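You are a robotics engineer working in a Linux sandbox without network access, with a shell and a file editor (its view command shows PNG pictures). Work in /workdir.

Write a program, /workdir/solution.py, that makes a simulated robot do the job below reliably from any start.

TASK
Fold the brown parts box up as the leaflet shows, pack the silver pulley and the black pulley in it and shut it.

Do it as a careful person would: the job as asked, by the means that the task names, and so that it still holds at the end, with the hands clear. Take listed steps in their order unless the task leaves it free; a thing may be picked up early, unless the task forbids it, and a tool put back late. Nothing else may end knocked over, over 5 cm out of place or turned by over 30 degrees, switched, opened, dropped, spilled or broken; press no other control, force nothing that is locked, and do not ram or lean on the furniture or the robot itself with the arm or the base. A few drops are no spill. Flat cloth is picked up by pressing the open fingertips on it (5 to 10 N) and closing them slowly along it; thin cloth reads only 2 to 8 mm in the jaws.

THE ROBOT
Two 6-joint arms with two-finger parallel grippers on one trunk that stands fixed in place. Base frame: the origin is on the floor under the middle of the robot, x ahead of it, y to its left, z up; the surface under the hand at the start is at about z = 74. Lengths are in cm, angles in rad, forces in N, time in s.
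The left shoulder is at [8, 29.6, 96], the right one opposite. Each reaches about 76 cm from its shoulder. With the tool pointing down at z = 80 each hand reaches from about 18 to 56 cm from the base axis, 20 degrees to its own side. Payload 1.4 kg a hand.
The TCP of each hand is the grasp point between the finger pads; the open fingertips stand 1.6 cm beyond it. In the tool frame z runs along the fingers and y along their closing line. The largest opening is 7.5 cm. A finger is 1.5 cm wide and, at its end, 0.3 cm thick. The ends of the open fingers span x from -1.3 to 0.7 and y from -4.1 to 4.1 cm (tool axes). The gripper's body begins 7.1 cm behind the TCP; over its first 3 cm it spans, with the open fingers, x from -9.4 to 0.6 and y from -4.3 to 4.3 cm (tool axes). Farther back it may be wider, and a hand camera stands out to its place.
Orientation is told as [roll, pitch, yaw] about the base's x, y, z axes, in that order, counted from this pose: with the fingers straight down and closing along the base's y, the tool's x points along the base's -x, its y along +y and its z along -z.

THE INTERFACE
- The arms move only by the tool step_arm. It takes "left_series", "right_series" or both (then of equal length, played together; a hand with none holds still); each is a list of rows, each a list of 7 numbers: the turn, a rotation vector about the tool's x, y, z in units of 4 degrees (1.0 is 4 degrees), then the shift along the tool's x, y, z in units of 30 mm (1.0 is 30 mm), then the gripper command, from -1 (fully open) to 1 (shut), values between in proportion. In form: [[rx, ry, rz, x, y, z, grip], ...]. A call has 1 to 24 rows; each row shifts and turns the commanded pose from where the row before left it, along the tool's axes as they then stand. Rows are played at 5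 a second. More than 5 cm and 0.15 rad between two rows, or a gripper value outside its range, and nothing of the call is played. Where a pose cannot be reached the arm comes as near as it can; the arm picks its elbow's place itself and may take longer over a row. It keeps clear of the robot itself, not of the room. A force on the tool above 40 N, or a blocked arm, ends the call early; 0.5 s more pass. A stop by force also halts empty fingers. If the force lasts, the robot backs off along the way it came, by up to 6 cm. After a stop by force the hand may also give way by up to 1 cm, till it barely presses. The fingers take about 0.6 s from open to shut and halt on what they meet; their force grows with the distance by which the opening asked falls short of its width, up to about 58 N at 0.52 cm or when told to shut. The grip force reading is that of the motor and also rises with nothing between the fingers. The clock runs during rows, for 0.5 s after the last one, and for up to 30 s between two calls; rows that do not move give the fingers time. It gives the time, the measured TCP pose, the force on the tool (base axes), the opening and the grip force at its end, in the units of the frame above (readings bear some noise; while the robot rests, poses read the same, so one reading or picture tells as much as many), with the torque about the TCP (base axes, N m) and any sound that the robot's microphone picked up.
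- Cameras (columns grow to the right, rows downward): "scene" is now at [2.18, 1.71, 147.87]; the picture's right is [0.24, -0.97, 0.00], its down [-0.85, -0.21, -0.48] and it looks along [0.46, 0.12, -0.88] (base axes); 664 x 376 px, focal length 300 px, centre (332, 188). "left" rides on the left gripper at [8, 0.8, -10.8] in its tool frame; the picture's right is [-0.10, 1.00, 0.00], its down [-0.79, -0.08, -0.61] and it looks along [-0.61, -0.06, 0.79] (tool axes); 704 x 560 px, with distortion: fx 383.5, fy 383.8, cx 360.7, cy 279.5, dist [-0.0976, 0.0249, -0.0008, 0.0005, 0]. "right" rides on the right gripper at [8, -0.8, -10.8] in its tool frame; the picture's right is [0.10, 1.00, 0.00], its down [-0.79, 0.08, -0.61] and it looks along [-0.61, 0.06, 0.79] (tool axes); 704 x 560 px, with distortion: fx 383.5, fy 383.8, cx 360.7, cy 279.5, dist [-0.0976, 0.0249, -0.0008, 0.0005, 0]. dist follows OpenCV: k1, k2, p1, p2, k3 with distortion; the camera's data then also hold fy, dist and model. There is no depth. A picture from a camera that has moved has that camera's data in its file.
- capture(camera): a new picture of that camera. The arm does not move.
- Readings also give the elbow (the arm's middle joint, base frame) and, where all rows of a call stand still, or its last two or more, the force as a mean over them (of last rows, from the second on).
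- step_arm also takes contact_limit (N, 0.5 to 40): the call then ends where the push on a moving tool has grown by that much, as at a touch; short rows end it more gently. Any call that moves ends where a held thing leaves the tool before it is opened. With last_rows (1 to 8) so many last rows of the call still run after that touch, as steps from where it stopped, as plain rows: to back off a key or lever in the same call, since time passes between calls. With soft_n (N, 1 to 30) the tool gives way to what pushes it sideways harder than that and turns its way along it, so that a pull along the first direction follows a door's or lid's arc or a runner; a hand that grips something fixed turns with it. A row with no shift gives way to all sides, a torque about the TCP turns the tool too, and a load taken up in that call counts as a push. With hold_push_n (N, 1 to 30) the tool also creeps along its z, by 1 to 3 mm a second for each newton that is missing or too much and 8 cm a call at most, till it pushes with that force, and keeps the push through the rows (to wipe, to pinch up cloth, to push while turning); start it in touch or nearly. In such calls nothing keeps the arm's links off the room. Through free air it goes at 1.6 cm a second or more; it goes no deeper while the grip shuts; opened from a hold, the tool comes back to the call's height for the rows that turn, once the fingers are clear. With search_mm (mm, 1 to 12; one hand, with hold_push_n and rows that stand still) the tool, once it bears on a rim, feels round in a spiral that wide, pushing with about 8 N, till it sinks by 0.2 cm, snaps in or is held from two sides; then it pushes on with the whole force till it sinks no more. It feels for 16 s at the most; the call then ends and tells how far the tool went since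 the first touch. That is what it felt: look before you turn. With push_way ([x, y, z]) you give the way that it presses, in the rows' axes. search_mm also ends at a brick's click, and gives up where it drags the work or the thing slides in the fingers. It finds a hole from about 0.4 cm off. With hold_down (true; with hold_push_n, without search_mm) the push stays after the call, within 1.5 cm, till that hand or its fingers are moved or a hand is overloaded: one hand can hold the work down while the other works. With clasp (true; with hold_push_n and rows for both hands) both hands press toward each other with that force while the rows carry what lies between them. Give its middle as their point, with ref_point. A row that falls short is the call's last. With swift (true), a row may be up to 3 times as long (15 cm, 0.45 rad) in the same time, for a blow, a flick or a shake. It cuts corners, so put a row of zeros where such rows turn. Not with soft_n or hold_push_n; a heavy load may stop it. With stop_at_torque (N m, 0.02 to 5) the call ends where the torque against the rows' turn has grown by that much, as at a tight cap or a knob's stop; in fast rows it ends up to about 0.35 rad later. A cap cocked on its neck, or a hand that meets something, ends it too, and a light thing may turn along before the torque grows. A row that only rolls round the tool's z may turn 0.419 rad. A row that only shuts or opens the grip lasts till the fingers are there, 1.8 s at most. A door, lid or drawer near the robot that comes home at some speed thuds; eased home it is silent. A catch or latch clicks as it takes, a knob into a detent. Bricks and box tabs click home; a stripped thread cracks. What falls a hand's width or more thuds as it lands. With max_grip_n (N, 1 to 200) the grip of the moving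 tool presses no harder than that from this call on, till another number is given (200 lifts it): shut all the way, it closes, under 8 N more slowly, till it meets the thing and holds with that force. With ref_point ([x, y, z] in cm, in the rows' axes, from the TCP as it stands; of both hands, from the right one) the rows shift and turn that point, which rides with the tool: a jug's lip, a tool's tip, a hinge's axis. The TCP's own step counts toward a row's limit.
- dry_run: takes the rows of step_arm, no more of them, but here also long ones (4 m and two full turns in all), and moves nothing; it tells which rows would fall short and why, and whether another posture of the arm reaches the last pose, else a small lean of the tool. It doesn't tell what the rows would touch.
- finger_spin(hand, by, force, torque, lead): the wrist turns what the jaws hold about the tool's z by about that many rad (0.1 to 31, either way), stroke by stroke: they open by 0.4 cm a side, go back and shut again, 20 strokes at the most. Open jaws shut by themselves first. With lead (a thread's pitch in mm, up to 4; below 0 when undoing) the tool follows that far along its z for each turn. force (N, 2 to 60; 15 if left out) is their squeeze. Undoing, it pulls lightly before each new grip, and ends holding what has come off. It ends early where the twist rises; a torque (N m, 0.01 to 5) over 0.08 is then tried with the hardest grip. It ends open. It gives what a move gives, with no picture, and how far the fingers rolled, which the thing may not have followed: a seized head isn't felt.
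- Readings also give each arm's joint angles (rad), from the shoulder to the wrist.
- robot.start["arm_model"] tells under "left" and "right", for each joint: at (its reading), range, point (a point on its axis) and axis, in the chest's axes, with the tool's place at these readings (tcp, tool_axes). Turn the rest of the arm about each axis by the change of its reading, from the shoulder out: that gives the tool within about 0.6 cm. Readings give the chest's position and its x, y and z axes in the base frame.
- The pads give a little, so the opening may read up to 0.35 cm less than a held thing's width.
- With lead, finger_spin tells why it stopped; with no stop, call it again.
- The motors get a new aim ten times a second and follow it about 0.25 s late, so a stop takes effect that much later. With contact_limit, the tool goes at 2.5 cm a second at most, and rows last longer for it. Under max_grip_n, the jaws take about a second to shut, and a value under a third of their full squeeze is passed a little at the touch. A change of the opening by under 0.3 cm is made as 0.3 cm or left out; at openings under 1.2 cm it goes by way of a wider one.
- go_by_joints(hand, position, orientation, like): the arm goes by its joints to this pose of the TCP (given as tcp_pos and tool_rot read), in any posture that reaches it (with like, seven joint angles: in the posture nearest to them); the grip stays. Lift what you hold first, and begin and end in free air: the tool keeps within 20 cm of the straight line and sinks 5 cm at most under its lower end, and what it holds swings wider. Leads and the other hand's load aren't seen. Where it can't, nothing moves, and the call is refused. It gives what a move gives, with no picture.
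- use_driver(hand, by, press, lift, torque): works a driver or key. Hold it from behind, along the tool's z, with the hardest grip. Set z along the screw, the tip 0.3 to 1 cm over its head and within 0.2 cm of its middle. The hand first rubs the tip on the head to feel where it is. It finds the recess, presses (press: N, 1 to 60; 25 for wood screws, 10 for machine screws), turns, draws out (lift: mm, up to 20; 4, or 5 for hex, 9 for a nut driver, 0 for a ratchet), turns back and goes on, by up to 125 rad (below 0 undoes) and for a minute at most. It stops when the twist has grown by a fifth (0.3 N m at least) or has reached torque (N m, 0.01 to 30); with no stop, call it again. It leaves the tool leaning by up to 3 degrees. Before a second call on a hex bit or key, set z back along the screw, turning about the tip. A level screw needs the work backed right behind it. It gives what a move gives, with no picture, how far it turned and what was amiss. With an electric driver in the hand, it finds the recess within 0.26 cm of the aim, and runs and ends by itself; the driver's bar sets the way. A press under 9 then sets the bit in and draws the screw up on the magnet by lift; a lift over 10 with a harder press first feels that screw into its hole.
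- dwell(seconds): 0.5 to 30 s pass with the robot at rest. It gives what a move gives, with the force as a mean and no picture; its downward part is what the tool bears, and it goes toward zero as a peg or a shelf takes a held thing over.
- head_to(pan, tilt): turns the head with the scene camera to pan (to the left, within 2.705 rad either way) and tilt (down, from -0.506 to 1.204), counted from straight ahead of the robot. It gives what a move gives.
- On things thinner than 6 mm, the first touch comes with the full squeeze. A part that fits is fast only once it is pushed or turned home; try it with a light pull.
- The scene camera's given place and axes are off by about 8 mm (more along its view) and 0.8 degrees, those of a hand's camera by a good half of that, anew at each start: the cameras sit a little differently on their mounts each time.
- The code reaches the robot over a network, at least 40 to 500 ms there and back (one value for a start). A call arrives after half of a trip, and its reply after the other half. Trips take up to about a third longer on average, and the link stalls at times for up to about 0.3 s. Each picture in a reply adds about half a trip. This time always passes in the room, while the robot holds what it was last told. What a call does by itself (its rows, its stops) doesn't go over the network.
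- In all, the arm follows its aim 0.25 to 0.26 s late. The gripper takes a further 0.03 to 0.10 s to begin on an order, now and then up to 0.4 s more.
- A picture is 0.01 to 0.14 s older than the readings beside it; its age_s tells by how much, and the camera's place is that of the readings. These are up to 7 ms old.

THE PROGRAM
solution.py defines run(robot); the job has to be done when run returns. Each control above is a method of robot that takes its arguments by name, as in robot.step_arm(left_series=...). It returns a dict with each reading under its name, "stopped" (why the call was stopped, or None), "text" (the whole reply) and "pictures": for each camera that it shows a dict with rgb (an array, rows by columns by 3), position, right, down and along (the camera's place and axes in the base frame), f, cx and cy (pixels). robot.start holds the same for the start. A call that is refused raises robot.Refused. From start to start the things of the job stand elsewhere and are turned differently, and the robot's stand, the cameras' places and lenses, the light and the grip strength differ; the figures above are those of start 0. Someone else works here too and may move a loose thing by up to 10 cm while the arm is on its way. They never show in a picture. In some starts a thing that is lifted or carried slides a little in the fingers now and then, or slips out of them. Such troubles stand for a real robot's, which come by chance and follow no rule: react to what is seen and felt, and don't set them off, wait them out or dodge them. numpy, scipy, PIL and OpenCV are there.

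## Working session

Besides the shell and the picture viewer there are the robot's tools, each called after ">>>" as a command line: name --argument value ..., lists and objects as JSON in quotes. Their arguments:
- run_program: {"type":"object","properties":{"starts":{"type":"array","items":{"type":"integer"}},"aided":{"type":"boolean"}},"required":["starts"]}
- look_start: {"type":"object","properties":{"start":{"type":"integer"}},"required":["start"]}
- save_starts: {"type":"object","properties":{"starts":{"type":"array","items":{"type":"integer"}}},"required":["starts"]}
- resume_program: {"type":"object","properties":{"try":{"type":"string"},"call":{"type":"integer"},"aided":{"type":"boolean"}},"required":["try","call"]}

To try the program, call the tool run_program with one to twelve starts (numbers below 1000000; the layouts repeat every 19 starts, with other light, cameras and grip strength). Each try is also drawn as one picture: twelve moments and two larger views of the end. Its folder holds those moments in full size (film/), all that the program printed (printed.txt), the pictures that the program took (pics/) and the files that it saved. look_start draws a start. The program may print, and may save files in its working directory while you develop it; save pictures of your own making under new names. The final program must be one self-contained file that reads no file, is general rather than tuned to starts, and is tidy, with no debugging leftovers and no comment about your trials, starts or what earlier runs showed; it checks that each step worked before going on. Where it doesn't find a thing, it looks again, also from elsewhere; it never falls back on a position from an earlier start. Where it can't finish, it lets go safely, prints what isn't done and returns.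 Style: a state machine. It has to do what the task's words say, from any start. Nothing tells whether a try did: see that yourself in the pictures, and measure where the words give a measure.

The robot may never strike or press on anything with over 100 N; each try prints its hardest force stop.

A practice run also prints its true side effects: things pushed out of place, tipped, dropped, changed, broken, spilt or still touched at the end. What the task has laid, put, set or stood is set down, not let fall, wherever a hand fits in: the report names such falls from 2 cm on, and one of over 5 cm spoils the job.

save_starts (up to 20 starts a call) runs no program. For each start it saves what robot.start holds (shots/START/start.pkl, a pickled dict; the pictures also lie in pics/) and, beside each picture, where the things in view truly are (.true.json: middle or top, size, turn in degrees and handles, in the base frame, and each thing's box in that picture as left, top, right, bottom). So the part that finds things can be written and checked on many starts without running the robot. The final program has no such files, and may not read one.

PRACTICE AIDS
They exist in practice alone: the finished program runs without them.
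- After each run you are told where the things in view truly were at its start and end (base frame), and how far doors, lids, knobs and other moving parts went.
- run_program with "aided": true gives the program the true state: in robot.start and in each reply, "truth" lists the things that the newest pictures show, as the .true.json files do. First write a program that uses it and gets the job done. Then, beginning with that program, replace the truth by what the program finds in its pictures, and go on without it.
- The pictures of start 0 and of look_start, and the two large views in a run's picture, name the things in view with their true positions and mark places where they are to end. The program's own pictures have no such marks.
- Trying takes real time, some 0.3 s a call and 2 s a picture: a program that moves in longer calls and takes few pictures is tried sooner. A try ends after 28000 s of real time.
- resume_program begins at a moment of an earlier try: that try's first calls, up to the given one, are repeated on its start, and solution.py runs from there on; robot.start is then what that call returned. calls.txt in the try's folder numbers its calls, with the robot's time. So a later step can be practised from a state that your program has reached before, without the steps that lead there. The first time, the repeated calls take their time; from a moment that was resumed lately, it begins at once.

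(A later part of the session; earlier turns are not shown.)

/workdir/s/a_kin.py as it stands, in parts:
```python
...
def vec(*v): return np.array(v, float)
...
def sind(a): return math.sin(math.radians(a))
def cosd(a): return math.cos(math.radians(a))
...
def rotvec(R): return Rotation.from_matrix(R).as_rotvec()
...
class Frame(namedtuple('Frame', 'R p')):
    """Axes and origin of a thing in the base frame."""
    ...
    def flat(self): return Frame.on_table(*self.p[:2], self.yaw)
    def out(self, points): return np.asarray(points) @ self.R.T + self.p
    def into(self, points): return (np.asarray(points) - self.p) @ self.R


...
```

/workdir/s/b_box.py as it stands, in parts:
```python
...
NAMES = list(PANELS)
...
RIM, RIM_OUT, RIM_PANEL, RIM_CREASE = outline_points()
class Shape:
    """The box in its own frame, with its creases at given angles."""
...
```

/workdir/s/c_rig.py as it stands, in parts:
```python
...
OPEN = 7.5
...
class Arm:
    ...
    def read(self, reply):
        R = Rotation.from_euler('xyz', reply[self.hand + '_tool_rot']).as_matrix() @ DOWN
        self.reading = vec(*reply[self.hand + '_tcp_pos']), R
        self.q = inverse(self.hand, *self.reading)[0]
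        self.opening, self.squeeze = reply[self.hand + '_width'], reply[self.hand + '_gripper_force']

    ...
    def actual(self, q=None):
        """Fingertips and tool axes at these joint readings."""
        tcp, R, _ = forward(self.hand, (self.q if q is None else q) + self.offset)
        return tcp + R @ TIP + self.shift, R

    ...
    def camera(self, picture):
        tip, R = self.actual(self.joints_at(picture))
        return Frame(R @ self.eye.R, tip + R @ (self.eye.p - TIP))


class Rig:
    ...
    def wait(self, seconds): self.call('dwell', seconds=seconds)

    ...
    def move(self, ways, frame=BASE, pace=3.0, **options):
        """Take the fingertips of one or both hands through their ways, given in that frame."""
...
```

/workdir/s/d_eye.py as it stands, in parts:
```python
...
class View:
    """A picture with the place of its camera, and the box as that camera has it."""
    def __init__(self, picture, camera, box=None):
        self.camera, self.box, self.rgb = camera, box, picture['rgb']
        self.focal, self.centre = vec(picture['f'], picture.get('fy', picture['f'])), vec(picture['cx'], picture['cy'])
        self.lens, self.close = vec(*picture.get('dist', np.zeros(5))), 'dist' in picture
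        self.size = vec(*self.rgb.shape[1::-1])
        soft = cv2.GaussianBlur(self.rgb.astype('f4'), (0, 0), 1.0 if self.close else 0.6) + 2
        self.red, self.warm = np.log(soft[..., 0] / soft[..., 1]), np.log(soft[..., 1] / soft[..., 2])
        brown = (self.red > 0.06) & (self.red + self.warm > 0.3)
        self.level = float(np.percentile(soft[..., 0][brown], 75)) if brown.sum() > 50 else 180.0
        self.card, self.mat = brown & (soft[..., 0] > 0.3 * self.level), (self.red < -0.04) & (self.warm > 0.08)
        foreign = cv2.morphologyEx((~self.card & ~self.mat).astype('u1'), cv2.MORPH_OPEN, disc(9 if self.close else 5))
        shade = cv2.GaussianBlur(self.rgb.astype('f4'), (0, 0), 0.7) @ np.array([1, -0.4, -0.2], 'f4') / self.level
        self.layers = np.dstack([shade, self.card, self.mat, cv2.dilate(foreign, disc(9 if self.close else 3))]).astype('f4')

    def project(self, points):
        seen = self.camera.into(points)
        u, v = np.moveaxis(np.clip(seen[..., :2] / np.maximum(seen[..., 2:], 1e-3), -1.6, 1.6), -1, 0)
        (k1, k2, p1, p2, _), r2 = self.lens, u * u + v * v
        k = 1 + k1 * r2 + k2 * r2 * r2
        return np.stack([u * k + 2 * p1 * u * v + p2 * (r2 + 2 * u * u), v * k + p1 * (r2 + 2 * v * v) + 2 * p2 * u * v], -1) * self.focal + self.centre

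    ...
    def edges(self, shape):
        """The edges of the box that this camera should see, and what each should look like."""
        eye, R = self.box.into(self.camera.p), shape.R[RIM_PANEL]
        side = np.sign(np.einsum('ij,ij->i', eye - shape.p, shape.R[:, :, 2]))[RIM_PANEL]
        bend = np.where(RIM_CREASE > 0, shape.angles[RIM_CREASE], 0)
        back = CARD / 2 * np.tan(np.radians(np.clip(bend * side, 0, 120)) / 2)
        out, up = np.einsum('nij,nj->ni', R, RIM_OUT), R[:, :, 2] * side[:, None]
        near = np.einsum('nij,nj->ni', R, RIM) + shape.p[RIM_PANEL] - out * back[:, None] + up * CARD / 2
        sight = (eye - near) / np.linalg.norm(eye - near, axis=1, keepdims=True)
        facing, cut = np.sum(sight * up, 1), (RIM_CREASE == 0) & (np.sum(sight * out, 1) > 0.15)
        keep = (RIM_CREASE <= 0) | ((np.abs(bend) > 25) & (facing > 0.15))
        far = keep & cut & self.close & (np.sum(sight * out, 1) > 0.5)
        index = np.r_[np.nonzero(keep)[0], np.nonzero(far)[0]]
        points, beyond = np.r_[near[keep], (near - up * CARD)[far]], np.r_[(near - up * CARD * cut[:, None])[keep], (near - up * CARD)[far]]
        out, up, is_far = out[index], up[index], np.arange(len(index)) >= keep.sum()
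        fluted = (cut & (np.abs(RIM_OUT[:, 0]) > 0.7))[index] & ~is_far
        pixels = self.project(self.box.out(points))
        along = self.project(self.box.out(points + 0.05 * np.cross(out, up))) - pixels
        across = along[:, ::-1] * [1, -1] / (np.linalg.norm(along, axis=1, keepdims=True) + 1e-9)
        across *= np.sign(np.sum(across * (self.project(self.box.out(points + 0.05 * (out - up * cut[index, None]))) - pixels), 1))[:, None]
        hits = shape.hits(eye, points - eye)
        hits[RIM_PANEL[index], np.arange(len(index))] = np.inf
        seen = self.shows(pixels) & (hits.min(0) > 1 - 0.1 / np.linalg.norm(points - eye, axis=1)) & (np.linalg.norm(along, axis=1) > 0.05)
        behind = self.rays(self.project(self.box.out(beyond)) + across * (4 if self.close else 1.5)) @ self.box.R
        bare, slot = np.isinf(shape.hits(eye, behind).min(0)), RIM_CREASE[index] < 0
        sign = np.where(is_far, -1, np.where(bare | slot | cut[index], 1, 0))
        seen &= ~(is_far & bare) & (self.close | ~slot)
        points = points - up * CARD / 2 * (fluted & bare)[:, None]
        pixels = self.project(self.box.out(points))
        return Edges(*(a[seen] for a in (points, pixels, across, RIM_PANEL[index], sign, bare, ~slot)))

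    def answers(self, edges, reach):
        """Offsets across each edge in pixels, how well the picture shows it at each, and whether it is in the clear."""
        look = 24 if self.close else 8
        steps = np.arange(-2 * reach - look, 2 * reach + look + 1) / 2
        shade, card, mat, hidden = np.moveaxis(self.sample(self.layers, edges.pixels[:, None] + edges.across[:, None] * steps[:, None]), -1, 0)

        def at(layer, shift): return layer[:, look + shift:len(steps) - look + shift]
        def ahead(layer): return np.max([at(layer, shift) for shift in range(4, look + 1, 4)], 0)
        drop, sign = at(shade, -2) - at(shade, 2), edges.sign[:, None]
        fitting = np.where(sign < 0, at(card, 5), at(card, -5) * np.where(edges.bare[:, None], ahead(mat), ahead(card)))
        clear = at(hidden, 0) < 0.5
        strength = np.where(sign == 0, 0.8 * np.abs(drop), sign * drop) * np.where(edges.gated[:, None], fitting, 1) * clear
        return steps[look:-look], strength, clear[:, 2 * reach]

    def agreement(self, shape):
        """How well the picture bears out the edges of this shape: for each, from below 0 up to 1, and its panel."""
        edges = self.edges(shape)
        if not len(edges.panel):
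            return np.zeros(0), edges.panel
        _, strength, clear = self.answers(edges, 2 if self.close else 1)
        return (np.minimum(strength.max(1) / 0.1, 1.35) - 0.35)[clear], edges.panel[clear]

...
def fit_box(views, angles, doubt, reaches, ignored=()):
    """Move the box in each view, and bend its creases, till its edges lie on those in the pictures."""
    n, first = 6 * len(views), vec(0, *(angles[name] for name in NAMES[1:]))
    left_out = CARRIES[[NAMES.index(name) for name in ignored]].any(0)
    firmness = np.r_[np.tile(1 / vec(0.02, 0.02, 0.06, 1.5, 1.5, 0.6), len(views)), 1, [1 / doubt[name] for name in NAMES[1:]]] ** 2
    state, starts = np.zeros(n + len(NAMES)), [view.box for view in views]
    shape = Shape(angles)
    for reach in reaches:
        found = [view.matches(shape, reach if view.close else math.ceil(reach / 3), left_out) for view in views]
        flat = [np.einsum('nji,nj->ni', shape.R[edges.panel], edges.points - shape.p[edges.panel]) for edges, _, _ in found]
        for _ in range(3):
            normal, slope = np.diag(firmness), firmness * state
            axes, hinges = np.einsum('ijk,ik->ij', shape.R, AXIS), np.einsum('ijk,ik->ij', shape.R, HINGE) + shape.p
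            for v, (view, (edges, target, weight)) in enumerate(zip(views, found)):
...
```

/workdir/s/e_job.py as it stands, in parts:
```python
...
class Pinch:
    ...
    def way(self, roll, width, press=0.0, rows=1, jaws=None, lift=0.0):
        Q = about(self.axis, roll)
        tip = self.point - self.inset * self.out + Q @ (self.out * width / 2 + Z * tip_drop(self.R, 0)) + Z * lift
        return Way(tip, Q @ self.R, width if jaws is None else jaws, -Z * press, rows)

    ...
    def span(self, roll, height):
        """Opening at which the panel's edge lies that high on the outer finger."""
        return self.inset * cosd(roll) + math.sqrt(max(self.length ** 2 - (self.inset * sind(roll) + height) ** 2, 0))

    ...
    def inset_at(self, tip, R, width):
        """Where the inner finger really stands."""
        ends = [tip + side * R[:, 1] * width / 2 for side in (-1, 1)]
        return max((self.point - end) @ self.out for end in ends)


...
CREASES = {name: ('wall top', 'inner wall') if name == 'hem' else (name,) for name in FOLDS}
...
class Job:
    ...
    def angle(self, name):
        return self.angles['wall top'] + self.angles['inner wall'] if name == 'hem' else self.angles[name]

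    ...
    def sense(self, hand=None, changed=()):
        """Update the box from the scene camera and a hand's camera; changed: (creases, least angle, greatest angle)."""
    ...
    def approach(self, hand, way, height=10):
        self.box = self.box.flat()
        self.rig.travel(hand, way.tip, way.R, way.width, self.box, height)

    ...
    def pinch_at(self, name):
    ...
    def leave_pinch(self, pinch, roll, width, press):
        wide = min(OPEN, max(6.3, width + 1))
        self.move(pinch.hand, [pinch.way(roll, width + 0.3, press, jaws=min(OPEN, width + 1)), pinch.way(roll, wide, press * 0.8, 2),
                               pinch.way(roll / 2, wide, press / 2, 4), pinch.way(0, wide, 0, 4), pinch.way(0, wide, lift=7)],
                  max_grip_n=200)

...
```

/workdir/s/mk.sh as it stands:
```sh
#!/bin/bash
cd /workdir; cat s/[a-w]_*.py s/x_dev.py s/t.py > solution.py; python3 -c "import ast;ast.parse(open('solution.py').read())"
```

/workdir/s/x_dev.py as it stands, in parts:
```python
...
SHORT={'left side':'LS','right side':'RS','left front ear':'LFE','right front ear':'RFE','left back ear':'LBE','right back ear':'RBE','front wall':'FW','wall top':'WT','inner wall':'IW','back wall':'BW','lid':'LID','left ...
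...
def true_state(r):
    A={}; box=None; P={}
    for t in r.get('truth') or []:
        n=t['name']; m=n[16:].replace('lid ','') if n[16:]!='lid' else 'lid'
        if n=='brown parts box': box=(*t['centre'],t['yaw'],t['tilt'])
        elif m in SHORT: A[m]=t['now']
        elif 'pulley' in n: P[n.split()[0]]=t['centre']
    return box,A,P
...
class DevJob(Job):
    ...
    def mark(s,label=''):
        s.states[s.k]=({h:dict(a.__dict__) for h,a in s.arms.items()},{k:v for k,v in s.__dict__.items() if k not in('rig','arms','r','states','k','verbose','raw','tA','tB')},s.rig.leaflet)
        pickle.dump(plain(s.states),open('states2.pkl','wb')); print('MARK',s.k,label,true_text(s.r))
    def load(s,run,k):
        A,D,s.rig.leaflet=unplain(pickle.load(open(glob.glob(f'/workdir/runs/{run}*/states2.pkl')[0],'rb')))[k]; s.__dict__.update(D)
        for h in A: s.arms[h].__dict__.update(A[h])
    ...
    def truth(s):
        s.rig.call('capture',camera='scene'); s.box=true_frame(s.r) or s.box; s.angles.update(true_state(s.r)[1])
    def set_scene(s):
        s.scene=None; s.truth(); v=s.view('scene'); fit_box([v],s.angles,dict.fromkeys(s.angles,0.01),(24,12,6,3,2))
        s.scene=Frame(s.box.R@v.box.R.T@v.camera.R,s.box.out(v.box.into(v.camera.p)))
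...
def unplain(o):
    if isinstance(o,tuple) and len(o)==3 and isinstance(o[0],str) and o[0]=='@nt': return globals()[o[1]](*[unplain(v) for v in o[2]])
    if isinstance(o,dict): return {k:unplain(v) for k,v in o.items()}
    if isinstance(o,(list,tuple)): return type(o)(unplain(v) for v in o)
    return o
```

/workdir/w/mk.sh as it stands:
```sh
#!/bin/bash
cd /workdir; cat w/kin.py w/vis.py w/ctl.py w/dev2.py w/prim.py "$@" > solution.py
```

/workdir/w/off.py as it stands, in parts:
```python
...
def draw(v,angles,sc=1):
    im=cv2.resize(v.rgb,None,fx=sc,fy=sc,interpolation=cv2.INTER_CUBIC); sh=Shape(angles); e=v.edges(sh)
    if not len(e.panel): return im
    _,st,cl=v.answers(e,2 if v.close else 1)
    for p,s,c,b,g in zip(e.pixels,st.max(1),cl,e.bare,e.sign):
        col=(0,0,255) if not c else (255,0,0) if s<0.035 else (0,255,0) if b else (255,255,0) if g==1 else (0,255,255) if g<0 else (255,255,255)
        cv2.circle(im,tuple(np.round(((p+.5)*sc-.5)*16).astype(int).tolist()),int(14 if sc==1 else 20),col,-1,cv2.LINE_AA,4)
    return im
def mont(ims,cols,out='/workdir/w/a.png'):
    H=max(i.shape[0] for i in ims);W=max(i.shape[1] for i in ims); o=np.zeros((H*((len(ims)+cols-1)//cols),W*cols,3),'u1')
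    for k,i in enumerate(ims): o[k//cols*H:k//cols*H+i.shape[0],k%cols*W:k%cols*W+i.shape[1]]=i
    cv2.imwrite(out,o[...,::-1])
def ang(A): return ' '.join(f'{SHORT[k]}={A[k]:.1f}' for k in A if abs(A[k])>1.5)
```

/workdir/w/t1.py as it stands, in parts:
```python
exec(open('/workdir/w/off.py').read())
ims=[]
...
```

>>> resume_program --try "042_start6" --call 120 --aided true

```text
start 6: the program ran to its end; ended at 448 s after 52 calls; force stops 0; side effects: none; picture: runs/048_start6/film.png
truly, at the start (base frame, cm): brown parts box middle [34.8, 3.3, 74.1], turned -19.0 degrees; silver pulley middle [51.8, -10.0, 75.3], turned 134.0 degrees; brown parts box inside top [34.9, 3.5, 74.3], turned -19.0 degrees; black pulley middle [29.3, -18.9, 75.3], turned 109.0 degrees; brown parts box left back ear middle [27.6, 16.4, 74.1], turned to 0.0 degrees (shut 90.0, open 0.0); brown parts box back wall middle [38.1, 12.9, 74.1], turned to -0.0 degrees (shut 90.0, open 0.0); brown parts box left side middle [24.3, 6.9, 74.1], turned to 0.0 degrees (shut 90.0, open 0.0); brown parts box left lid wing middle [31.7, 25.5, 74.1], turned to 0.0 degrees (shut 90.0, open 0.0); brown parts box lid middle [41.2, 22.0, 74.1], turned to 0.0 degrees (shut 90.0, open 0.0); brown parts box inner wall middle [30.1, -10.5, 74.1], turned to 0.0 degrees (shut 90.0, open 0.0); brown parts box right back ear middle [48.6, 9.3, 74.1], turned to 0.0 degrees (shut 90.0, open 0.0); brown parts box left front ear middle [21.0, -2.8, 74.1], turned to 0.0 degrees (shut 90.0, open 0.0); brown parts box wall top middle [30.8, -8.4, 74.1], turned to 0.0 degrees (shut 90.0, open 0.0); brown parts box front wall middle [31.6, -6.3, 74.1], turned to -0.0 degrees (shut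 90.0, open 0.0); brown parts box right side middle [45.3, -0.3, 74.1], turned to 0.0 degrees (shut 90.0, open 0.0); brown parts box right lid wing middle [50.9, 19.0, 74.1], turned to 0.0 degrees (shut 90.0, open 0.0)
truly, at the end (base frame, cm): brown parts box middle [39.9, 11.1, 74.2], turned -2.0 degrees; silver pulley middle [51.8, -10.0, 75.3], turned 134.0 degrees; brown parts box inside top [39.9, 11.3, 74.3], turned -2.0 degrees; black pulley middle [29.3, -18.9, 75.3], turned 109.0 degrees; brown parts box inner wall middle [39.3, -3.6, 74.2], turned to -0.5 degrees (shut 90.0, open 0.0); brown parts box wall top middle [39.4, -1.3, 74.2], turned to 1.8 degrees (shut 90.0, open 0.0); brown parts box front wall middle [39.5, 1.0, 74.1], turned to -0.0 degrees (shut 90.0, open 0.0); brown parts box left front ear middle [30.0, 1.2, 76.1], turned to -0.5 degrees (shut 90.0, open 0.0); brown parts box left side middle [30.4, 11.5, 76.1], turned to 81.2 degrees (shut 90.0, open 0.0); brown parts box right side middle [49.6, 10.7, 76.0], turned to 71.4 degrees (shut 90.0, open 0.0); brown parts box back wall middle [40.3, 21.2, 74.2], turned to -0.0 degrees (shut 90.0, open 0.0); brown parts box left back ear middle [30.8, 21.5, 76.1], turned to -0.5 degrees (shut 90.0, open 0.0); brown parts box right back ear middle [50.0, 20.7, 76.0], turned to 0.0 degrees (shut 90.0, open 0.0); brown parts box lid middle [40.7, 30.8, 74.1], turned to 0.0 degrees (shut 90.0, open 0.0); leaflet middle [71.7, 10.3, 87.3], turned -97.0 degrees; brown parts box left lid wing middle [30.5, 31.5, 74.3], turned to 4.4 degrees (shut 90.0, open 0.0)
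truly, parts that move: brown parts box left back ear turns from 90 (shut) to 0 (open) degrees: 0 at the start, -0.5 to 0 on the way, -0.5 at the end; brown parts box back wall turns from 90 (shut) to 0 (open) degrees: -0 at the start, -0.1 to -0 on the way, -0 at the end; brown parts box left side turns from 90 (shut) to 0 (open) degrees: 0 at the start, 0 to 81.3 on the way, 81.2 at the end; brown parts box left lid wing turns from 90 (shut) to 0 (open) degrees: 0 at the start, 0 to 19.9 on the way, 4.4 at the end; brown parts box lid turns from 90 (shut) to 0 (open) degrees: 0 at the start, 0 to 0.1 on the way, 0 at the end; brown parts box inner wall turns from 90 (shut) to 0 (open) degrees: 0 at the start, -0.5 to 13.3 on the way, -0.5 at the end; brown parts box right back ear turns from 90 (shut) to 0 (open) degrees: 0 at the start, 0 to 0 on the way, 0 at the end; brown parts box left front ear turns from 90 (shut) to 0 (open) degrees: 0 at the start, -0.5 to 0 on the way, -0.5 at the end
122 pinch right wing left [ 8.68 23.3   0.3 ] 0.0 
  129 l to [ 8.75 23.3   0.14] err [-0.29 -0.07 -0.76] [-0.1  0.8 -0.3] w5.6 g16.1 LS=81 RS=71 RFE=76 B(40.1,11.1,74.2,-3.0,0)
right wing 18 32   r8: 0.2 w3.78 g0 in3.39
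  see 133 left [-0.19  0.16 -0.59] 229/0.74 546/0.53 RW=6 BAD RW 6 true 0
MARK 133  LS=81 RS=71 RFE=76 B(40.0,11.1,74.2,-2.0,0)
133 pinch left wing left [-8.68 20.8   0.3 ] 0.0 
  see 136 left [-0.37 -0.03 -0.41] 198/0.68 506/0.54 BAD RW 4 true 0
  139 l to [-8.75 20.8   0.14] err [-0.82  0.01 -0.28] [ 0.   1.7 -0.1] w6.0 g13.0 LS=81 RS=71 RFE=76 B(40.0,11.1,74.2,-2.0,0)
left wing 15 32   r8: 19.9 w5.88 g15 in2.48  r13: 4.4 w3.65 g0 in2.71
  see 144 left [-0.37  0.09 -0.28] 201/0.65 503/0.54 LW=-4 BAD LW -4 true 4 BAD RW 4 true 0
MARK 144  LS=81 RS=71 RFE=76 LW=4 B(39.9,11.1,74.2,-2.0,0)
144 pinch flap left [-3.   27.34  0.3 ] 0.0 
  150 l to [-3.   27.92  0.14] err [ 0.03  0.29 -0.34] [ 0.4  0.1 -0.3] w4.8 g14.9 LS=81 RS=71 RFE=76 LW=4 B(39.9,11.3,74.2,-2.0,0)
flap 18 32   r8: 15.8 w4.70 g15 in1.71  r13: 24.1 w4.62 g14 in1.69  r17: 31.0 w4.56 g17 in1.72  r21: 35.4 w4.07 g10 in1.20  r25: 30.6 w2.75 g16 in0.19
  see 158 left [-0.19  0.41 -0.45] 219/0.74 535/0.55 FL=14
MARK 158  LS=81 RS=71 RFE=76 LW=4 FL=15 B(39.9,10.1,74.2,-2.0,0)
158 pinch hem left [ -1.  -12.4   0.3] 0.0 
  164 l to [ -1.   -13.33   0.14] err [-0.    0.15 -0.69] [ 0.5 -0.2 -0.1] w6.0 g15.3 LS=81 RS=71 RFE=76 B(39.9,9.9,74.2,-2.0,0)
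hem 18 32   r8: -99.0 w5.94 g15 in2.49  r13: -99.0 w5.88 g15 in2.39  r17: -99.0 w5.80 g14 in2.36  r21: -99.0 w4.75 g6 in1.25  r25: -99.0 w1.95 g0 in0.55
  see 172 left [ 0.28  0.02 -0.  ] 163/0.67 337/0.55 WT=2
MARK 172  LS=81 RS=71 WT=2 LW=4 B(39.9,11.1,74.2,-2.0,0)
```

```bash
cd /workdir; cat > s/t.py <<'E'
def lift(self, name, seconds=10, press=26, top=36, over=0.5):
        pinch, now = self.pinch_at(name), self.angle(name)
        hand, height = pinch.hand, pinch.length * sind(now)
        pinch.inset = min(2.6, 6.8 - pinch.length * cosd(now))
        width = pinch.inset + pinch.length * cosd(now)
        wide = min(OPEN, width + 0.8)
        self.approach(hand, pinch.way(-2.3, wide, lift=7))
        self.sense(hand)
        width -= over
        r0=min(3,now/4-2.5)
        self.move(hand, [pinch.way(-2.3, wide, lift=1), pinch.way(-2.3, wide, 0, 3), pinch.way(r0, wide, press, 5),
                         pinch.way(r0, width, press), pinch.way(r0, width, press)], max_grip_n=200)
        a=self.arms[hand]
        pinch.inset = a.opening - pinch.length * cosd(now) - 0.1
        o=' w%.2f g%.0f'%(a.opening,a.squeeze)
        for roll in range(6, top + 1, 6):
            ways=[]
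            for r in (roll-3,roll):
                width = min(width, pinch.span(r, height))
                ways.append(pinch.way(r + width / 2, width, press))
            self.move(hand,ways)
            tip,R=a.actual(); o+='  r%d: %.1f w%.2f g%.0f in%.2f'%(roll,true_state(self.r)[1].get(name,-99),a.opening,a.squeeze,pinch.inset_at(self.box.into(tip),self.box.R.T@R,a.opening))
            if pinch.inset * sind(roll) + height > 0.9 * pinch.length: break
        print(name,now,o)
        self.rig.wait(seconds)
        self.leave_pinch(pinch, roll, width, press)
        self.sense(hand, [(CREASES[name], -2, 75)]); self.mark()
def run(robot):
    j=DevJob(robot,'045',153); j.truth()
    for n in ('right wing','left wing','flap'):
        j.truth(); lift(j,n)
E
s/mk.sh
```

```text
(no output)
```

>>> resume_program --try "045_start6" --call 153 --aided true

```text
start 6: the program ran to its end; ended at 498 s after 46 calls; force stops 0; side effects: none; picture: runs/049_start6/film.png
truly, at the start (base frame, cm): brown parts box middle [34.8, 3.3, 74.1], turned -19.0 degrees; silver pulley middle [51.8, -10.0, 75.3], turned 134.0 degrees; brown parts box inside top [34.9, 3.5, 74.3], turned -19.0 degrees; black pulley middle [29.3, -18.9, 75.3], turned 109.0 degrees; brown parts box left back ear middle [27.6, 16.4, 74.1], turned to 0.0 degrees (shut 90.0, open 0.0); brown parts box back wall middle [38.1, 12.9, 74.1], turned to -0.0 degrees (shut 90.0, open 0.0); brown parts box left side middle [24.3, 6.9, 74.1], turned to 0.0 degrees (shut 90.0, open 0.0); brown parts box left lid wing middle [31.7, 25.5, 74.1], turned to 0.0 degrees (shut 90.0, open 0.0); brown parts box lid middle [41.2, 22.0, 74.1], turned to 0.0 degrees (shut 90.0, open 0.0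); brown parts box inner wall middle [30.1, -10.5, 74.1], turned to 0.0 degrees (shut 90.0, open 0.0); brown parts box right back ear middle [48.6, 9.3, 74.1], turned to 0.0 degrees (shut 90.0, open 0.0); brown parts box left front ear middle [21.0, -2.8, 74.1], turned to 0.0 degrees (shut 90.0, open 0.0); brown parts box wall top middle [30.8, -8.4, 74.1], turned to 0.0 degrees (shut 90.0, open 0.0); brown parts box front wall middle [31.6, -6.3, 74.1], turned to -0.0 degrees (shut 90.0, open 0.0); brown parts box right side middle [45.3, -0.3, 74.1], turned to 0.0 degrees (shut 90.0, open 0.0); brown parts box right lid wing middle [50.9, 19.0, 74.1], turned to 0.0 degrees (shut 90.0, open 0.0)
truly, at the end (base frame, cm): brown parts box middle [40.2, 10.7, 74.2], turned -3.0 degrees; silver pulley middle [51.8, -10.0, 75.3], turned 134.0 degrees; brown parts box inside top [40.2, 10.8, 74.3], turned -3.0 degrees; black pulley middle [29.3, -18.9, 75.3], turned 109.0 degrees; brown parts box lid flap middle [41.6, 39.1, 75.2], turned to 42.0 degrees (shut 90.0, open 0.0); brown parts box lid middle [41.2, 30.4, 74.2], turned to 0.0 degrees (shut 90.0, open 0.0); brown parts box left lid wing middle [31.1, 31.1, 74.7], turned to 21.0 degrees (shut 90.0, open 0.0); brown parts box right lid wing middle [51.3, 30.1, 74.4], turned to 9.3 degrees (shut 90.0, open 0.0); brown parts box back wall middle [40.7, 20.8, 74.2], turned to -0.0 degrees (shut 90.0, open 0.0); brown parts box left back ear middle [31.3, 21.2, 76.1], turned to -0.5 degrees (shut 90.0, open 0.0); brown parts box right back ear middle [50.5, 20.2, 76.0], turned to 0.0 degrees (shut 90.0, open 0.0); brown parts box left side middle [30.8, 11.1, 76.1], turned to 81.2 degrees (shut 90.0, open 0.0);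 brown parts box right side middle [50.0, 10.2, 76.0], turned to 71.4 degrees (shut 90.0, open 0.0); brown parts box right front ear middle [47.3, 1.9, 76.7], turned to 75.6 degrees (shut 90.0, open 0.0); brown parts box front wall middle [39.7, 0.6, 74.2], turned to 0.0 degrees (shut 90.0, open 0.0); brown parts box left front ear middle [30.2, 0.9, 76.1], turned to -0.5 degrees (shut 90.0, open 0.0)
truly, parts that move: brown parts box left back ear turns from 90 (shut) to 0 (open) degrees: 0 at the start, -0.5 to 0 on the way, -0.5 at the end; brown parts box back wall turns from 90 (shut) to 0 (open) degrees: -0 at the start, -0.1 to -0 on the way, -0 at the end; brown parts box left side turns from 90 (shut) to 0 (open) degrees: 0 at the start, 0 to 81.3 on the way, 81.2 at the end; brown parts box left lid wing turns from 90 (shut) to 0 (open) degrees: 0 at the start, 0 to 47.8 on the way, 21 at the end; brown parts box lid turns from 90 (shut) to 0 (open) degrees: 0 at the start, 0 to 0.1 on the way, 0 at the end; brown parts box inner wall turns from 90 (shut) to 0 (open) degrees: 0 at the start, 0 to 0 on the way, -0 at the end; brown parts box right back ear turns from 90 (shut) to 0 (open) degrees: 0 at the start, 0 to 0 on the way, 0 at the end; brown parts box left front ear turns from 90 (shut) to 0 (open) degrees: 0 at the start, -0.5 to 0 on the way, -0.5 at the end
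155 pinch right wing left [ 8.68 23.3   0.3 ] 0.0 
right wing 4.9  w5.40 g12  r6: 20.1 w5.31 g8 in3.13  r12: 29.6 w5.23 g3 in3.22  r18: 9.3 w4.89 g0 in3.16  r24: 9.3 w4.89 g0 in2.90  r30: 9.3 w4.54 g0 in2.82  r36: 9.3 w4.54 g0 in2.77
  see 169 left [-0.23  0.09 -0.41] 250/0.78 551/0.54 RW=8
MARK 169  LS=81 RS=71 RFE=76 LW=11 RW=9 FL=18 B(40.1,11.0,74.2,-3.0,0)
170 pinch left wing left [-8.68 20.8   0.3 ] 0.0 
  see 173 left [-0.33  0.12 -0.42] 218/0.65 505/0.54 BAD LW 7 true 11
left wing 10.9  w5.42 g13  r6: 31.9 w5.25 g5 in2.30  r12: 39.1 w5.19 g0 in2.39  r18: 47.8 w4.94 g3 in2.33  r24: 21.0 w4.83 g0 in2.36  r30: 21.0 w4.45 g0 in2.31  r36: 21.0 w4.45 g0 in2.34
  see 184 left [-0.38  0.02 -0.4 ] 241/0.63 503/0.52 LW=7 BAD LW 7 true 21
MARK 184  LS=81 RS=71 RFE=76 LW=21 RW=9 FL=18 B(40.2,10.9,74.2,-3.0,0)
185 pinch flap left [-3.   27.34  0.3 ] 0.0 
flap 17.6  w5.38 g17  r6: 32.6 w5.25 g10 in2.72  r12: 42.9 w5.10 g1 in2.72  r18: 54.8 w4.85 g3 in2.73  r24: 66.4 w4.51 g0 in2.62  r30: 68.8 w4.49 g0 in2.60  r36: 73.7 w3.97 g0 in2.37
  see 199 left [-0.15  0.44 -0.44] 311/0.44 612/0.47 FL=41
MARK 199  LS=81 RS=71 RFE=76 LW=21 RW=9 FL=42 B(40.2,10.7,74.2,-3.0,0)
```

```bash
cd /workdir; cat >> w/off.py <<'E'
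def loads(f):
    d=unplain(pickle.load(open(f,'rb'))); box=d['before'][0].flat()
    return [View(r['pic'],r['eye'],box) for r in d['raw']],d
E
cat > w/t2.py <<'E'
exec(open('/workdir/w/off.py').read())
views,d=loads('/workdir/runs/049_start6/sense_184.pkl'); A=d['before'][1]; print(ang(A),'|',ang(d['angles']))
for v in views: fit_box([v],A,dict.fromkeys(A,0.01),(24,12,6,3),['left wing'])
for a in range(0,40,3):
    sh=Shape({**A,'left wing':a}); print(a,[ (round(float(g[0][g[1]==NAMES.index('left wing')].sum()),1),int((g[1]==NAMES.index('left wing')).sum())) for g in [v.agreement(sh) for v in views]])
mont([draw(views[0],{**A,'left wing':a},2)[:800,300:1100] for a in (7,21)],2)
E
python3 w/t2.py
```

```text
LS=80.9 RS=71.4 RFE=74.6 LW=6.7 RW=11.1 FL=17.6 | LW=21.0 FL=17.6 RW=9.3 LS=81.2 RS=71.4 RFE=75.7
0 [(24.8, 40), (33.0, 33)]
3 [(28.0, 40), (33.0, 33)]
6 [(30.1, 40), (32.9, 33)]
9 [(31.3, 40), (32.4, 33)]
12 [(32.7, 40), (29.6, 33)]
15 [(34.8, 40), (26.7, 31)]
18 [(36.8, 40), (20.6, 29)]
21 [(37.9, 40), (7.6, 27)]
24 [(37.8, 40), (-1.0, 25)]
27 [(28.6, 75), (-3.6, 35)]
30 [(22.2, 75), (-5.2, 34)]
33 [(6.6, 75), (-4.9, 30)]
36 [(-0.5, 75), (-3.2, 24)]
39 [(-2.2, 75), (-2.5, 21)]
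```

View /workdir/w/a.png

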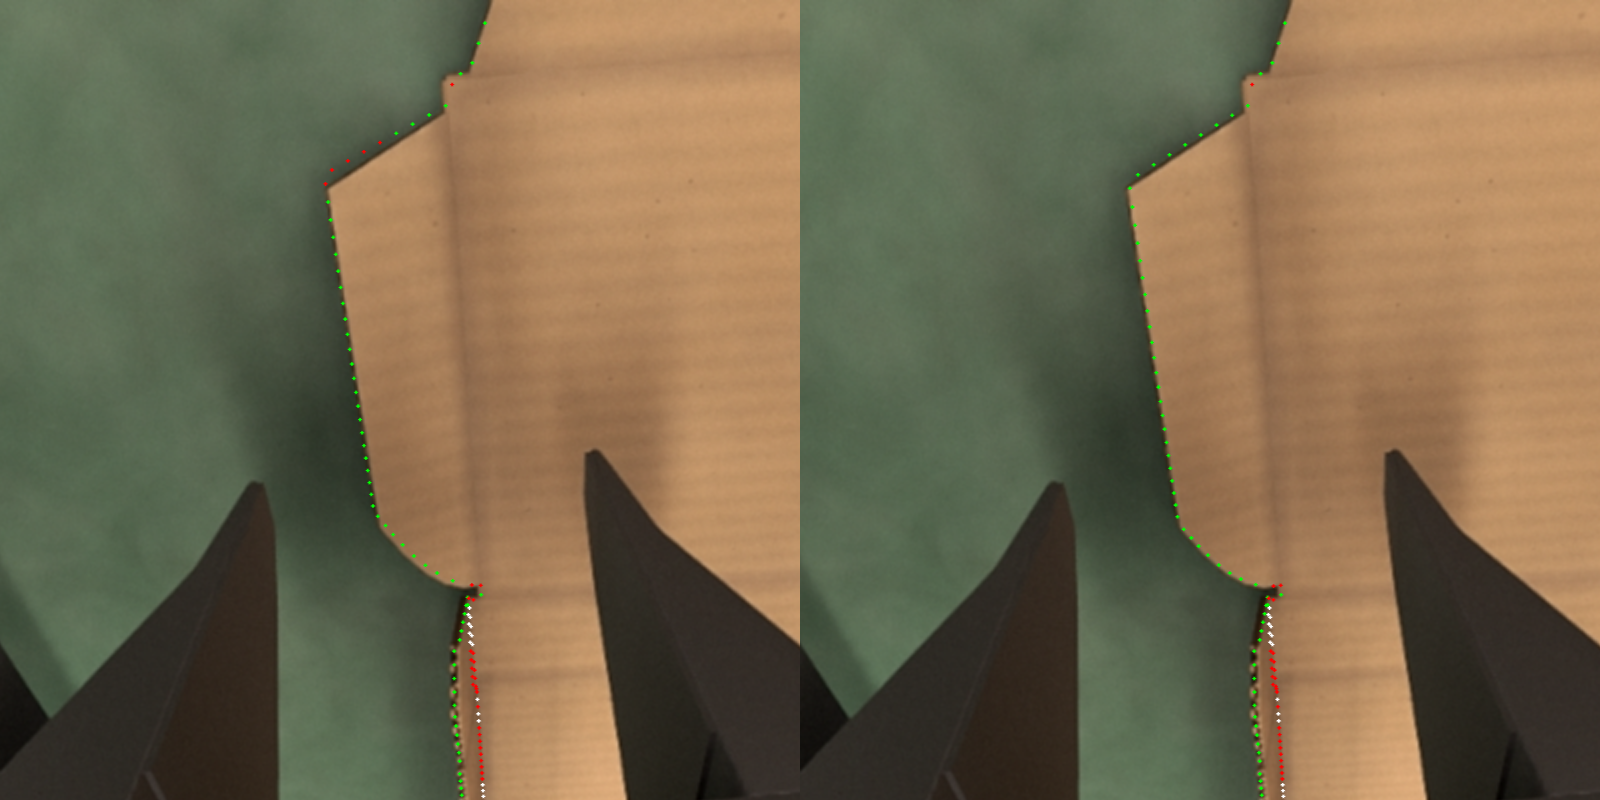

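```bash
cd /workdir; cat > w/t2.py <<'E'
exec(open('/workdir/w/off.py').read())
views,d=loads('/workdir/runs/049_start6/sense_184.pkl'); A=d['before'][1]; T={**A,**d['angles']}
v=views[1]; v.box=d['box']; a=draw(v,T,5)
fit_box([v],A,dict.fromkeys(A,0.01),(24,12,6,3),['left wing']); print(d['box'].into(v.box.p),np.degrees(rotvec(d['box'].R.T@v.box.R)))
b=draw(v,T,5)
c=v.project(d['box'].out(vec(0,12,0)))*5; x,y=int(c[0]),int(c[1])
mont([i[y-330:y+370,x-400:x+550] for i in (a,b)],2)
E
python3 w/t2.py
```

```text
[ 0.3  -0.   -0.16] [ 0.66  1.69 -0.49]
```

View /workdir/w/a.png

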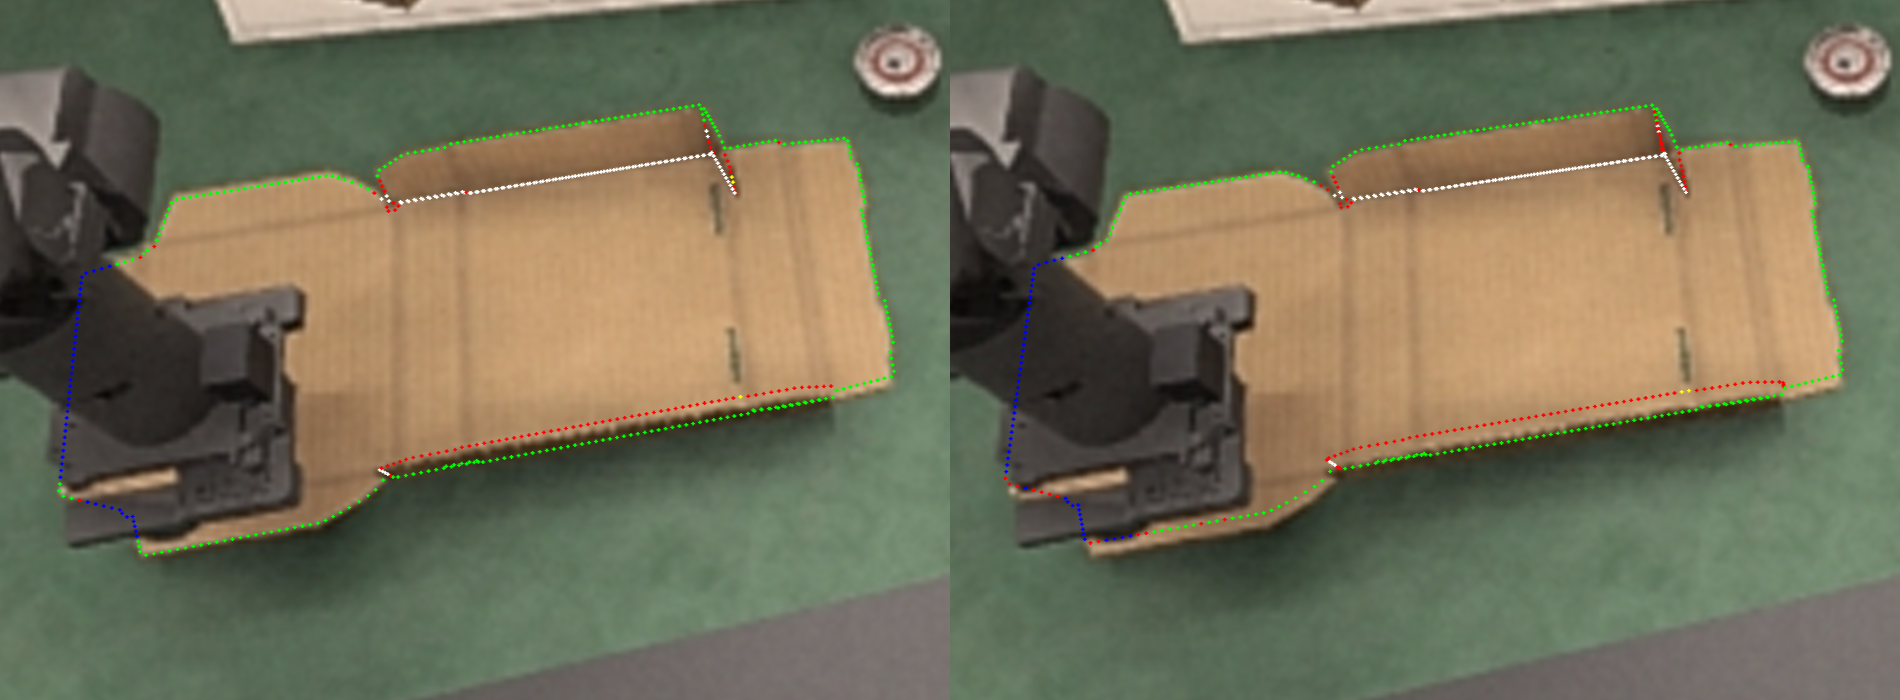

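```bash
cd /workdir; python3 - <<'E'
s=open('s/d_eye.py').read()
s=s.replace("self.card, self.mat = brown & (soft[..., 0] > 0.3 * self.level)","self.card, self.mat = brown & (soft[..., 0] > 0.2 * self.level)")
s=s.replace("""        keep = (RIM_CREASE <= 0) | ((np.abs(bend) > 25) & (facing > 0.15))
""","""        shaded = (side < 0) & (up[:, 2] < 0.5)
        keep = ((RIM_CREASE <= 0) | ((np.abs(bend) > 25) & (facing > 0.15))) & (cut | ~shaded | (facing > (0.2 if self.close else 0.5)))
""")
s=s.replace("far = keep & cut & self.close & (","far = keep & cut & self.close & ~shaded & (")
s=s.replace("np.where(bare | slot | cut[index], 1, 0))","np.where(bare | slot | (cut & ~shaded)[index], 1, 0))")
s=s.replace("""        fitting = np.where(sign < 0, at(card, 5), at(card, -5) * np.where(edges.bare[:, None], ahead(mat), ahead(card)))
""","""        fitting = np.where(sign > 0, at(card, -5) * np.where(edges.bare[:, None], ahead(mat), ahead(card)), np.maximum(at(card, 5), at(card, 9 if self.close else 5)))
""")
s=s.replace("""    firmness = np.r_[np.tile(1 / vec(0.02, 0.02, 0.06, 1.5, 1.5, 0.6), len(views)), 1, [1 / doubt[name] for name in NAMES[1:]]] ** 2
""","""    firmness = 1 / np.r_[np.ravel([view.play for view in views]), 1, [doubt[name] for name in NAMES[1:]]] ** 2
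""")
s=s.replace("""        self.size = vec(""","""        self.play = vec(0.012, 0.012, 0.06, 1.5, 1.5, 0.5) if self.close else vec(0.002, 0.002, 0.06, 1.5, 1.5, 0.05)
        self.size = vec(""")
open('s/d_eye.py','w').write(s)
s=open('s/x_dev.py').read()
s=s.replace("v=s.view('scene'); fit_box","v=s.view('scene'); v.play=vec(.015,.015,.06,1.5,1.5,1); fit_box")
open('s/x_dev.py','w').write(s)
E
cat > w/replay.py <<'E'
exec(open('/workdir/w/off.py').read())
# replay.py run [run...] : replays Job.sense on the recorded pictures
class Off(Job):
    def __init__(s): s.scene=None
    def view(s,camera):
        r=[r for r in s.raw if r['cam']==camera][0]
        return View(r['pic'],s.scene if camera=='scene' and s.scene else r['eye'],s.box)
    def note(s,*a): pass
j=Off()
if __name__=='__main__':
  recal='-c' in sys.argv; own='-o' in sys.argv
  if recal:
    views,d=loads('/workdir/runs/045_start6/sense_125.pkl' if glob.glob('/workdir/runs/045_start6/sense_125.pkl') else sorted(glob.glob('/workdir/runs/045_start6/sense_*'))[0])
    p=d['raw'][1]['pic']; v=View(p,Frame(Rotation.from_matrix(np.array([p['right'],p['down'],p['along']]).T).as_matrix(),p['position']),d['box']); v.play=vec(.015,.015,.06,1.5,1.5,1)
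    A={**d['before'][1],**d['angles']}; fit_box([v],A,dict.fromkeys(A,.01),(24,12,6,3,2)); print(d['box'].into(v.box.p),np.degrees(rotvec(d['box'].R.T@v.box.R)))
    j.scene=Frame(d['box'].R@v.box.R.T@v.camera.R,d['box'].out(v.box.into(v.camera.p)))
  for run in [a for a in sys.argv[1:] if a[0]!='-']:
    for i,f in enumerate(sorted(glob.glob(f'/workdir/runs/{run}*/sense_*.pkl'))):
        d=unplain(pickle.load(open(f,'rb'))); j.raw=d['raw']; j.box=d['before'][0]
        if not own or i==0: j.angles=dict(d['before'][1])
        hand=[r['cam'] for r in j.raw if r['cam']!='scene']; t=time.time()
        try: views=j.sense(hand[0] if hand else None,d['changed'])
        except Setback as e: print(f[-22:],'SETBACK',e); continue
        T=d['angles']; sh=Shape(j.angles)
        err={SHORT[k]:round(float(j.angles[k]-a),1) for k,a in T.items() if abs(j.angles[k]-a)>2.5 and k not in('wall top','inner wall')}
        if 'wall top' in T and 'inner wall' in T and abs(j.angle('hem')-T['wall top']-T['inner wall'])>2.5: err['hem']=round(float(j.angle('hem')-T['wall top']-T['inner wall']),1)
        if '-q' not in sys.argv or any(abs(e)>5 for e in err.values()):
            print(run,f[-7:-4],*[d['box'].into(v.box.p) for v in views],' '.join('%.2f'%v.agreement(sh)[0].mean() for v in views),[f"{SHORT[n[0]]}={sum(T.get(m,-99) for m in n):.0f}" for n,_,_ in d['changed']],err,'%.1fs'%(time.time()-t))
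E
python3 w/replay.py -c 045 047 048 049
```

```text
[0.02 1.19 0.1 ] [0.57 0.14 0.05]
045 126 [-0.3   0.29 -0.42] [ 0.02 -0.01 -0.01] 0.77 0.73 [] {} 0.3s
045 133 [-0.22  0.13 -0.44] [ 0.02 -0.05 -0.01] 0.78 0.70 ['RW=5'] {'RFE': -3.1} 0.5s
045 136 [-0.41  0.02 -0.52] [-0.02 -0.04 -0.01] 0.61 0.66 [] {'RFE': -3.5} 0.2s
045 143 [-0.43  0.16 -0.47] [-0.   -0.01 -0.03] 0.55 0.66 ['LW=11'] {'RFE': -3.9} 0.5s
045 146 [-0.15  0.34 -0.48] [ 0.01 -0.01 -0.02] 0.73 0.70 [] {'RFE': -4.5} 0.2s
045 153 [-0.2   0.35 -0.5 ] [ 0.03 -0.01 -0.02] 0.75 0.68 ['FL=18'] {'RFE': -4.5} 0.5s
047 126 [-0.29  0.26 -0.37] [ 0.01 -0.02 -0.02] 0.79 0.72 [] {} 0.2s
047 140 [-0.24  0.11 -0.41] [ 0.03 -0.01 -0.02] 0.79 0.71 ['RW=13'] {'RFE': -3.2} 0.5s
047 143 [-0.4   0.04 -0.5 ] [ 0.01 -0.   -0.01] 0.60 0.68 [] {'RFE': -3.6} 0.2s
047 152 [-0.46 -0.01 -0.46] [-0.01 -0.   -0.02] 0.58 0.62 ['LW=0'] {'RFE': -4.2} 0.5s
047 155 [-0.18  0.38 -0.47] [-0.   -0.   -0.02] 0.72 0.70 [] {'RFE': -4.0} 0.2s
047 166 [-0.22  0.35 -0.45] [ 0.02 -0.02 -0.02] 0.74 0.66 ['FL=14'] {'RFE': -4.2} 0.5s
048 126 [-0.26  0.26 -0.45] [ 0.02 -0.01 -0.01] 0.75 0.69 [] {} 0.2s
048 133 [-0.2   0.16 -0.49] [ 0.03 -0.01  0.01] 0.67 0.66 ['RW=0'] {'RW': 3.7, 'RFE': -3.3} 0.5s
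048 136 [-0.4  -0.02 -0.43] [ 0.   -0.01 -0.01] 0.68 0.69 [] {'RW': 2.5, 'RFE': -4.2} 0.2s
048 144 [-0.39  0.11 -0.42] [-0.02 -0.02  0.  ] 0.64 0.69 ['LW=4'] {'RFE': -4.5} 0.4s
048 147 [-0.17  0.33 -0.51] [-0.02 -0.02  0.  ] 0.71 0.68 [] {'RFE': -4.6} 0.2s
048 158 [-0.2   0.41 -0.45] [ 0.02  0.01 -0.01] 0.75 0.67 ['FL=15'] {'LW': -2.9, 'RFE': -3.5} 0.4s
048 161 [0.22 0.04 0.01] [ 0.   -0.01  0.  ] 0.48 0.73 [] {'LW': -3.1} 0.2s
048 172 [0.28 0.02 0.02] [ 0.03  0.02 -0.  ] 0.46 0.78 ['WT=1'] {'LW': -3.1} 0.6s
049 158 [-0.29  0.11 -0.5 ] [ 0.03 -0.01 -0.  ] 0.73 0.70 [] {'RFE': -2.7} 0.3s
049 169 [-0.22  0.1  -0.39] [ 0.04 -0.02 -0.  ] 0.78 0.69 ['RW=9'] {'RFE': -3.9} 0.7s
049 173 [-0.35  0.13 -0.48] [ 0.01 -0.02 -0.01] 0.65 0.70 [] {} 0.2s
049 184 [-0.44  0.07 -0.46] [-0.   -0.01 -0.01] 0.64 0.68 ['LW=21'] {'RFE': -3.6} 0.6s
049 188 [-0.11  0.42 -0.48] [-0.   -0.02 -0.01] 0.67 0.70 [] {'RFE': -2.7} 0.2s
049 199 [-0.18  0.44 -0.46] [ 0.01  0.   -0.02] 0.45 0.59 ['FL=42'] {'RFE': -2.9} 0.6s
```

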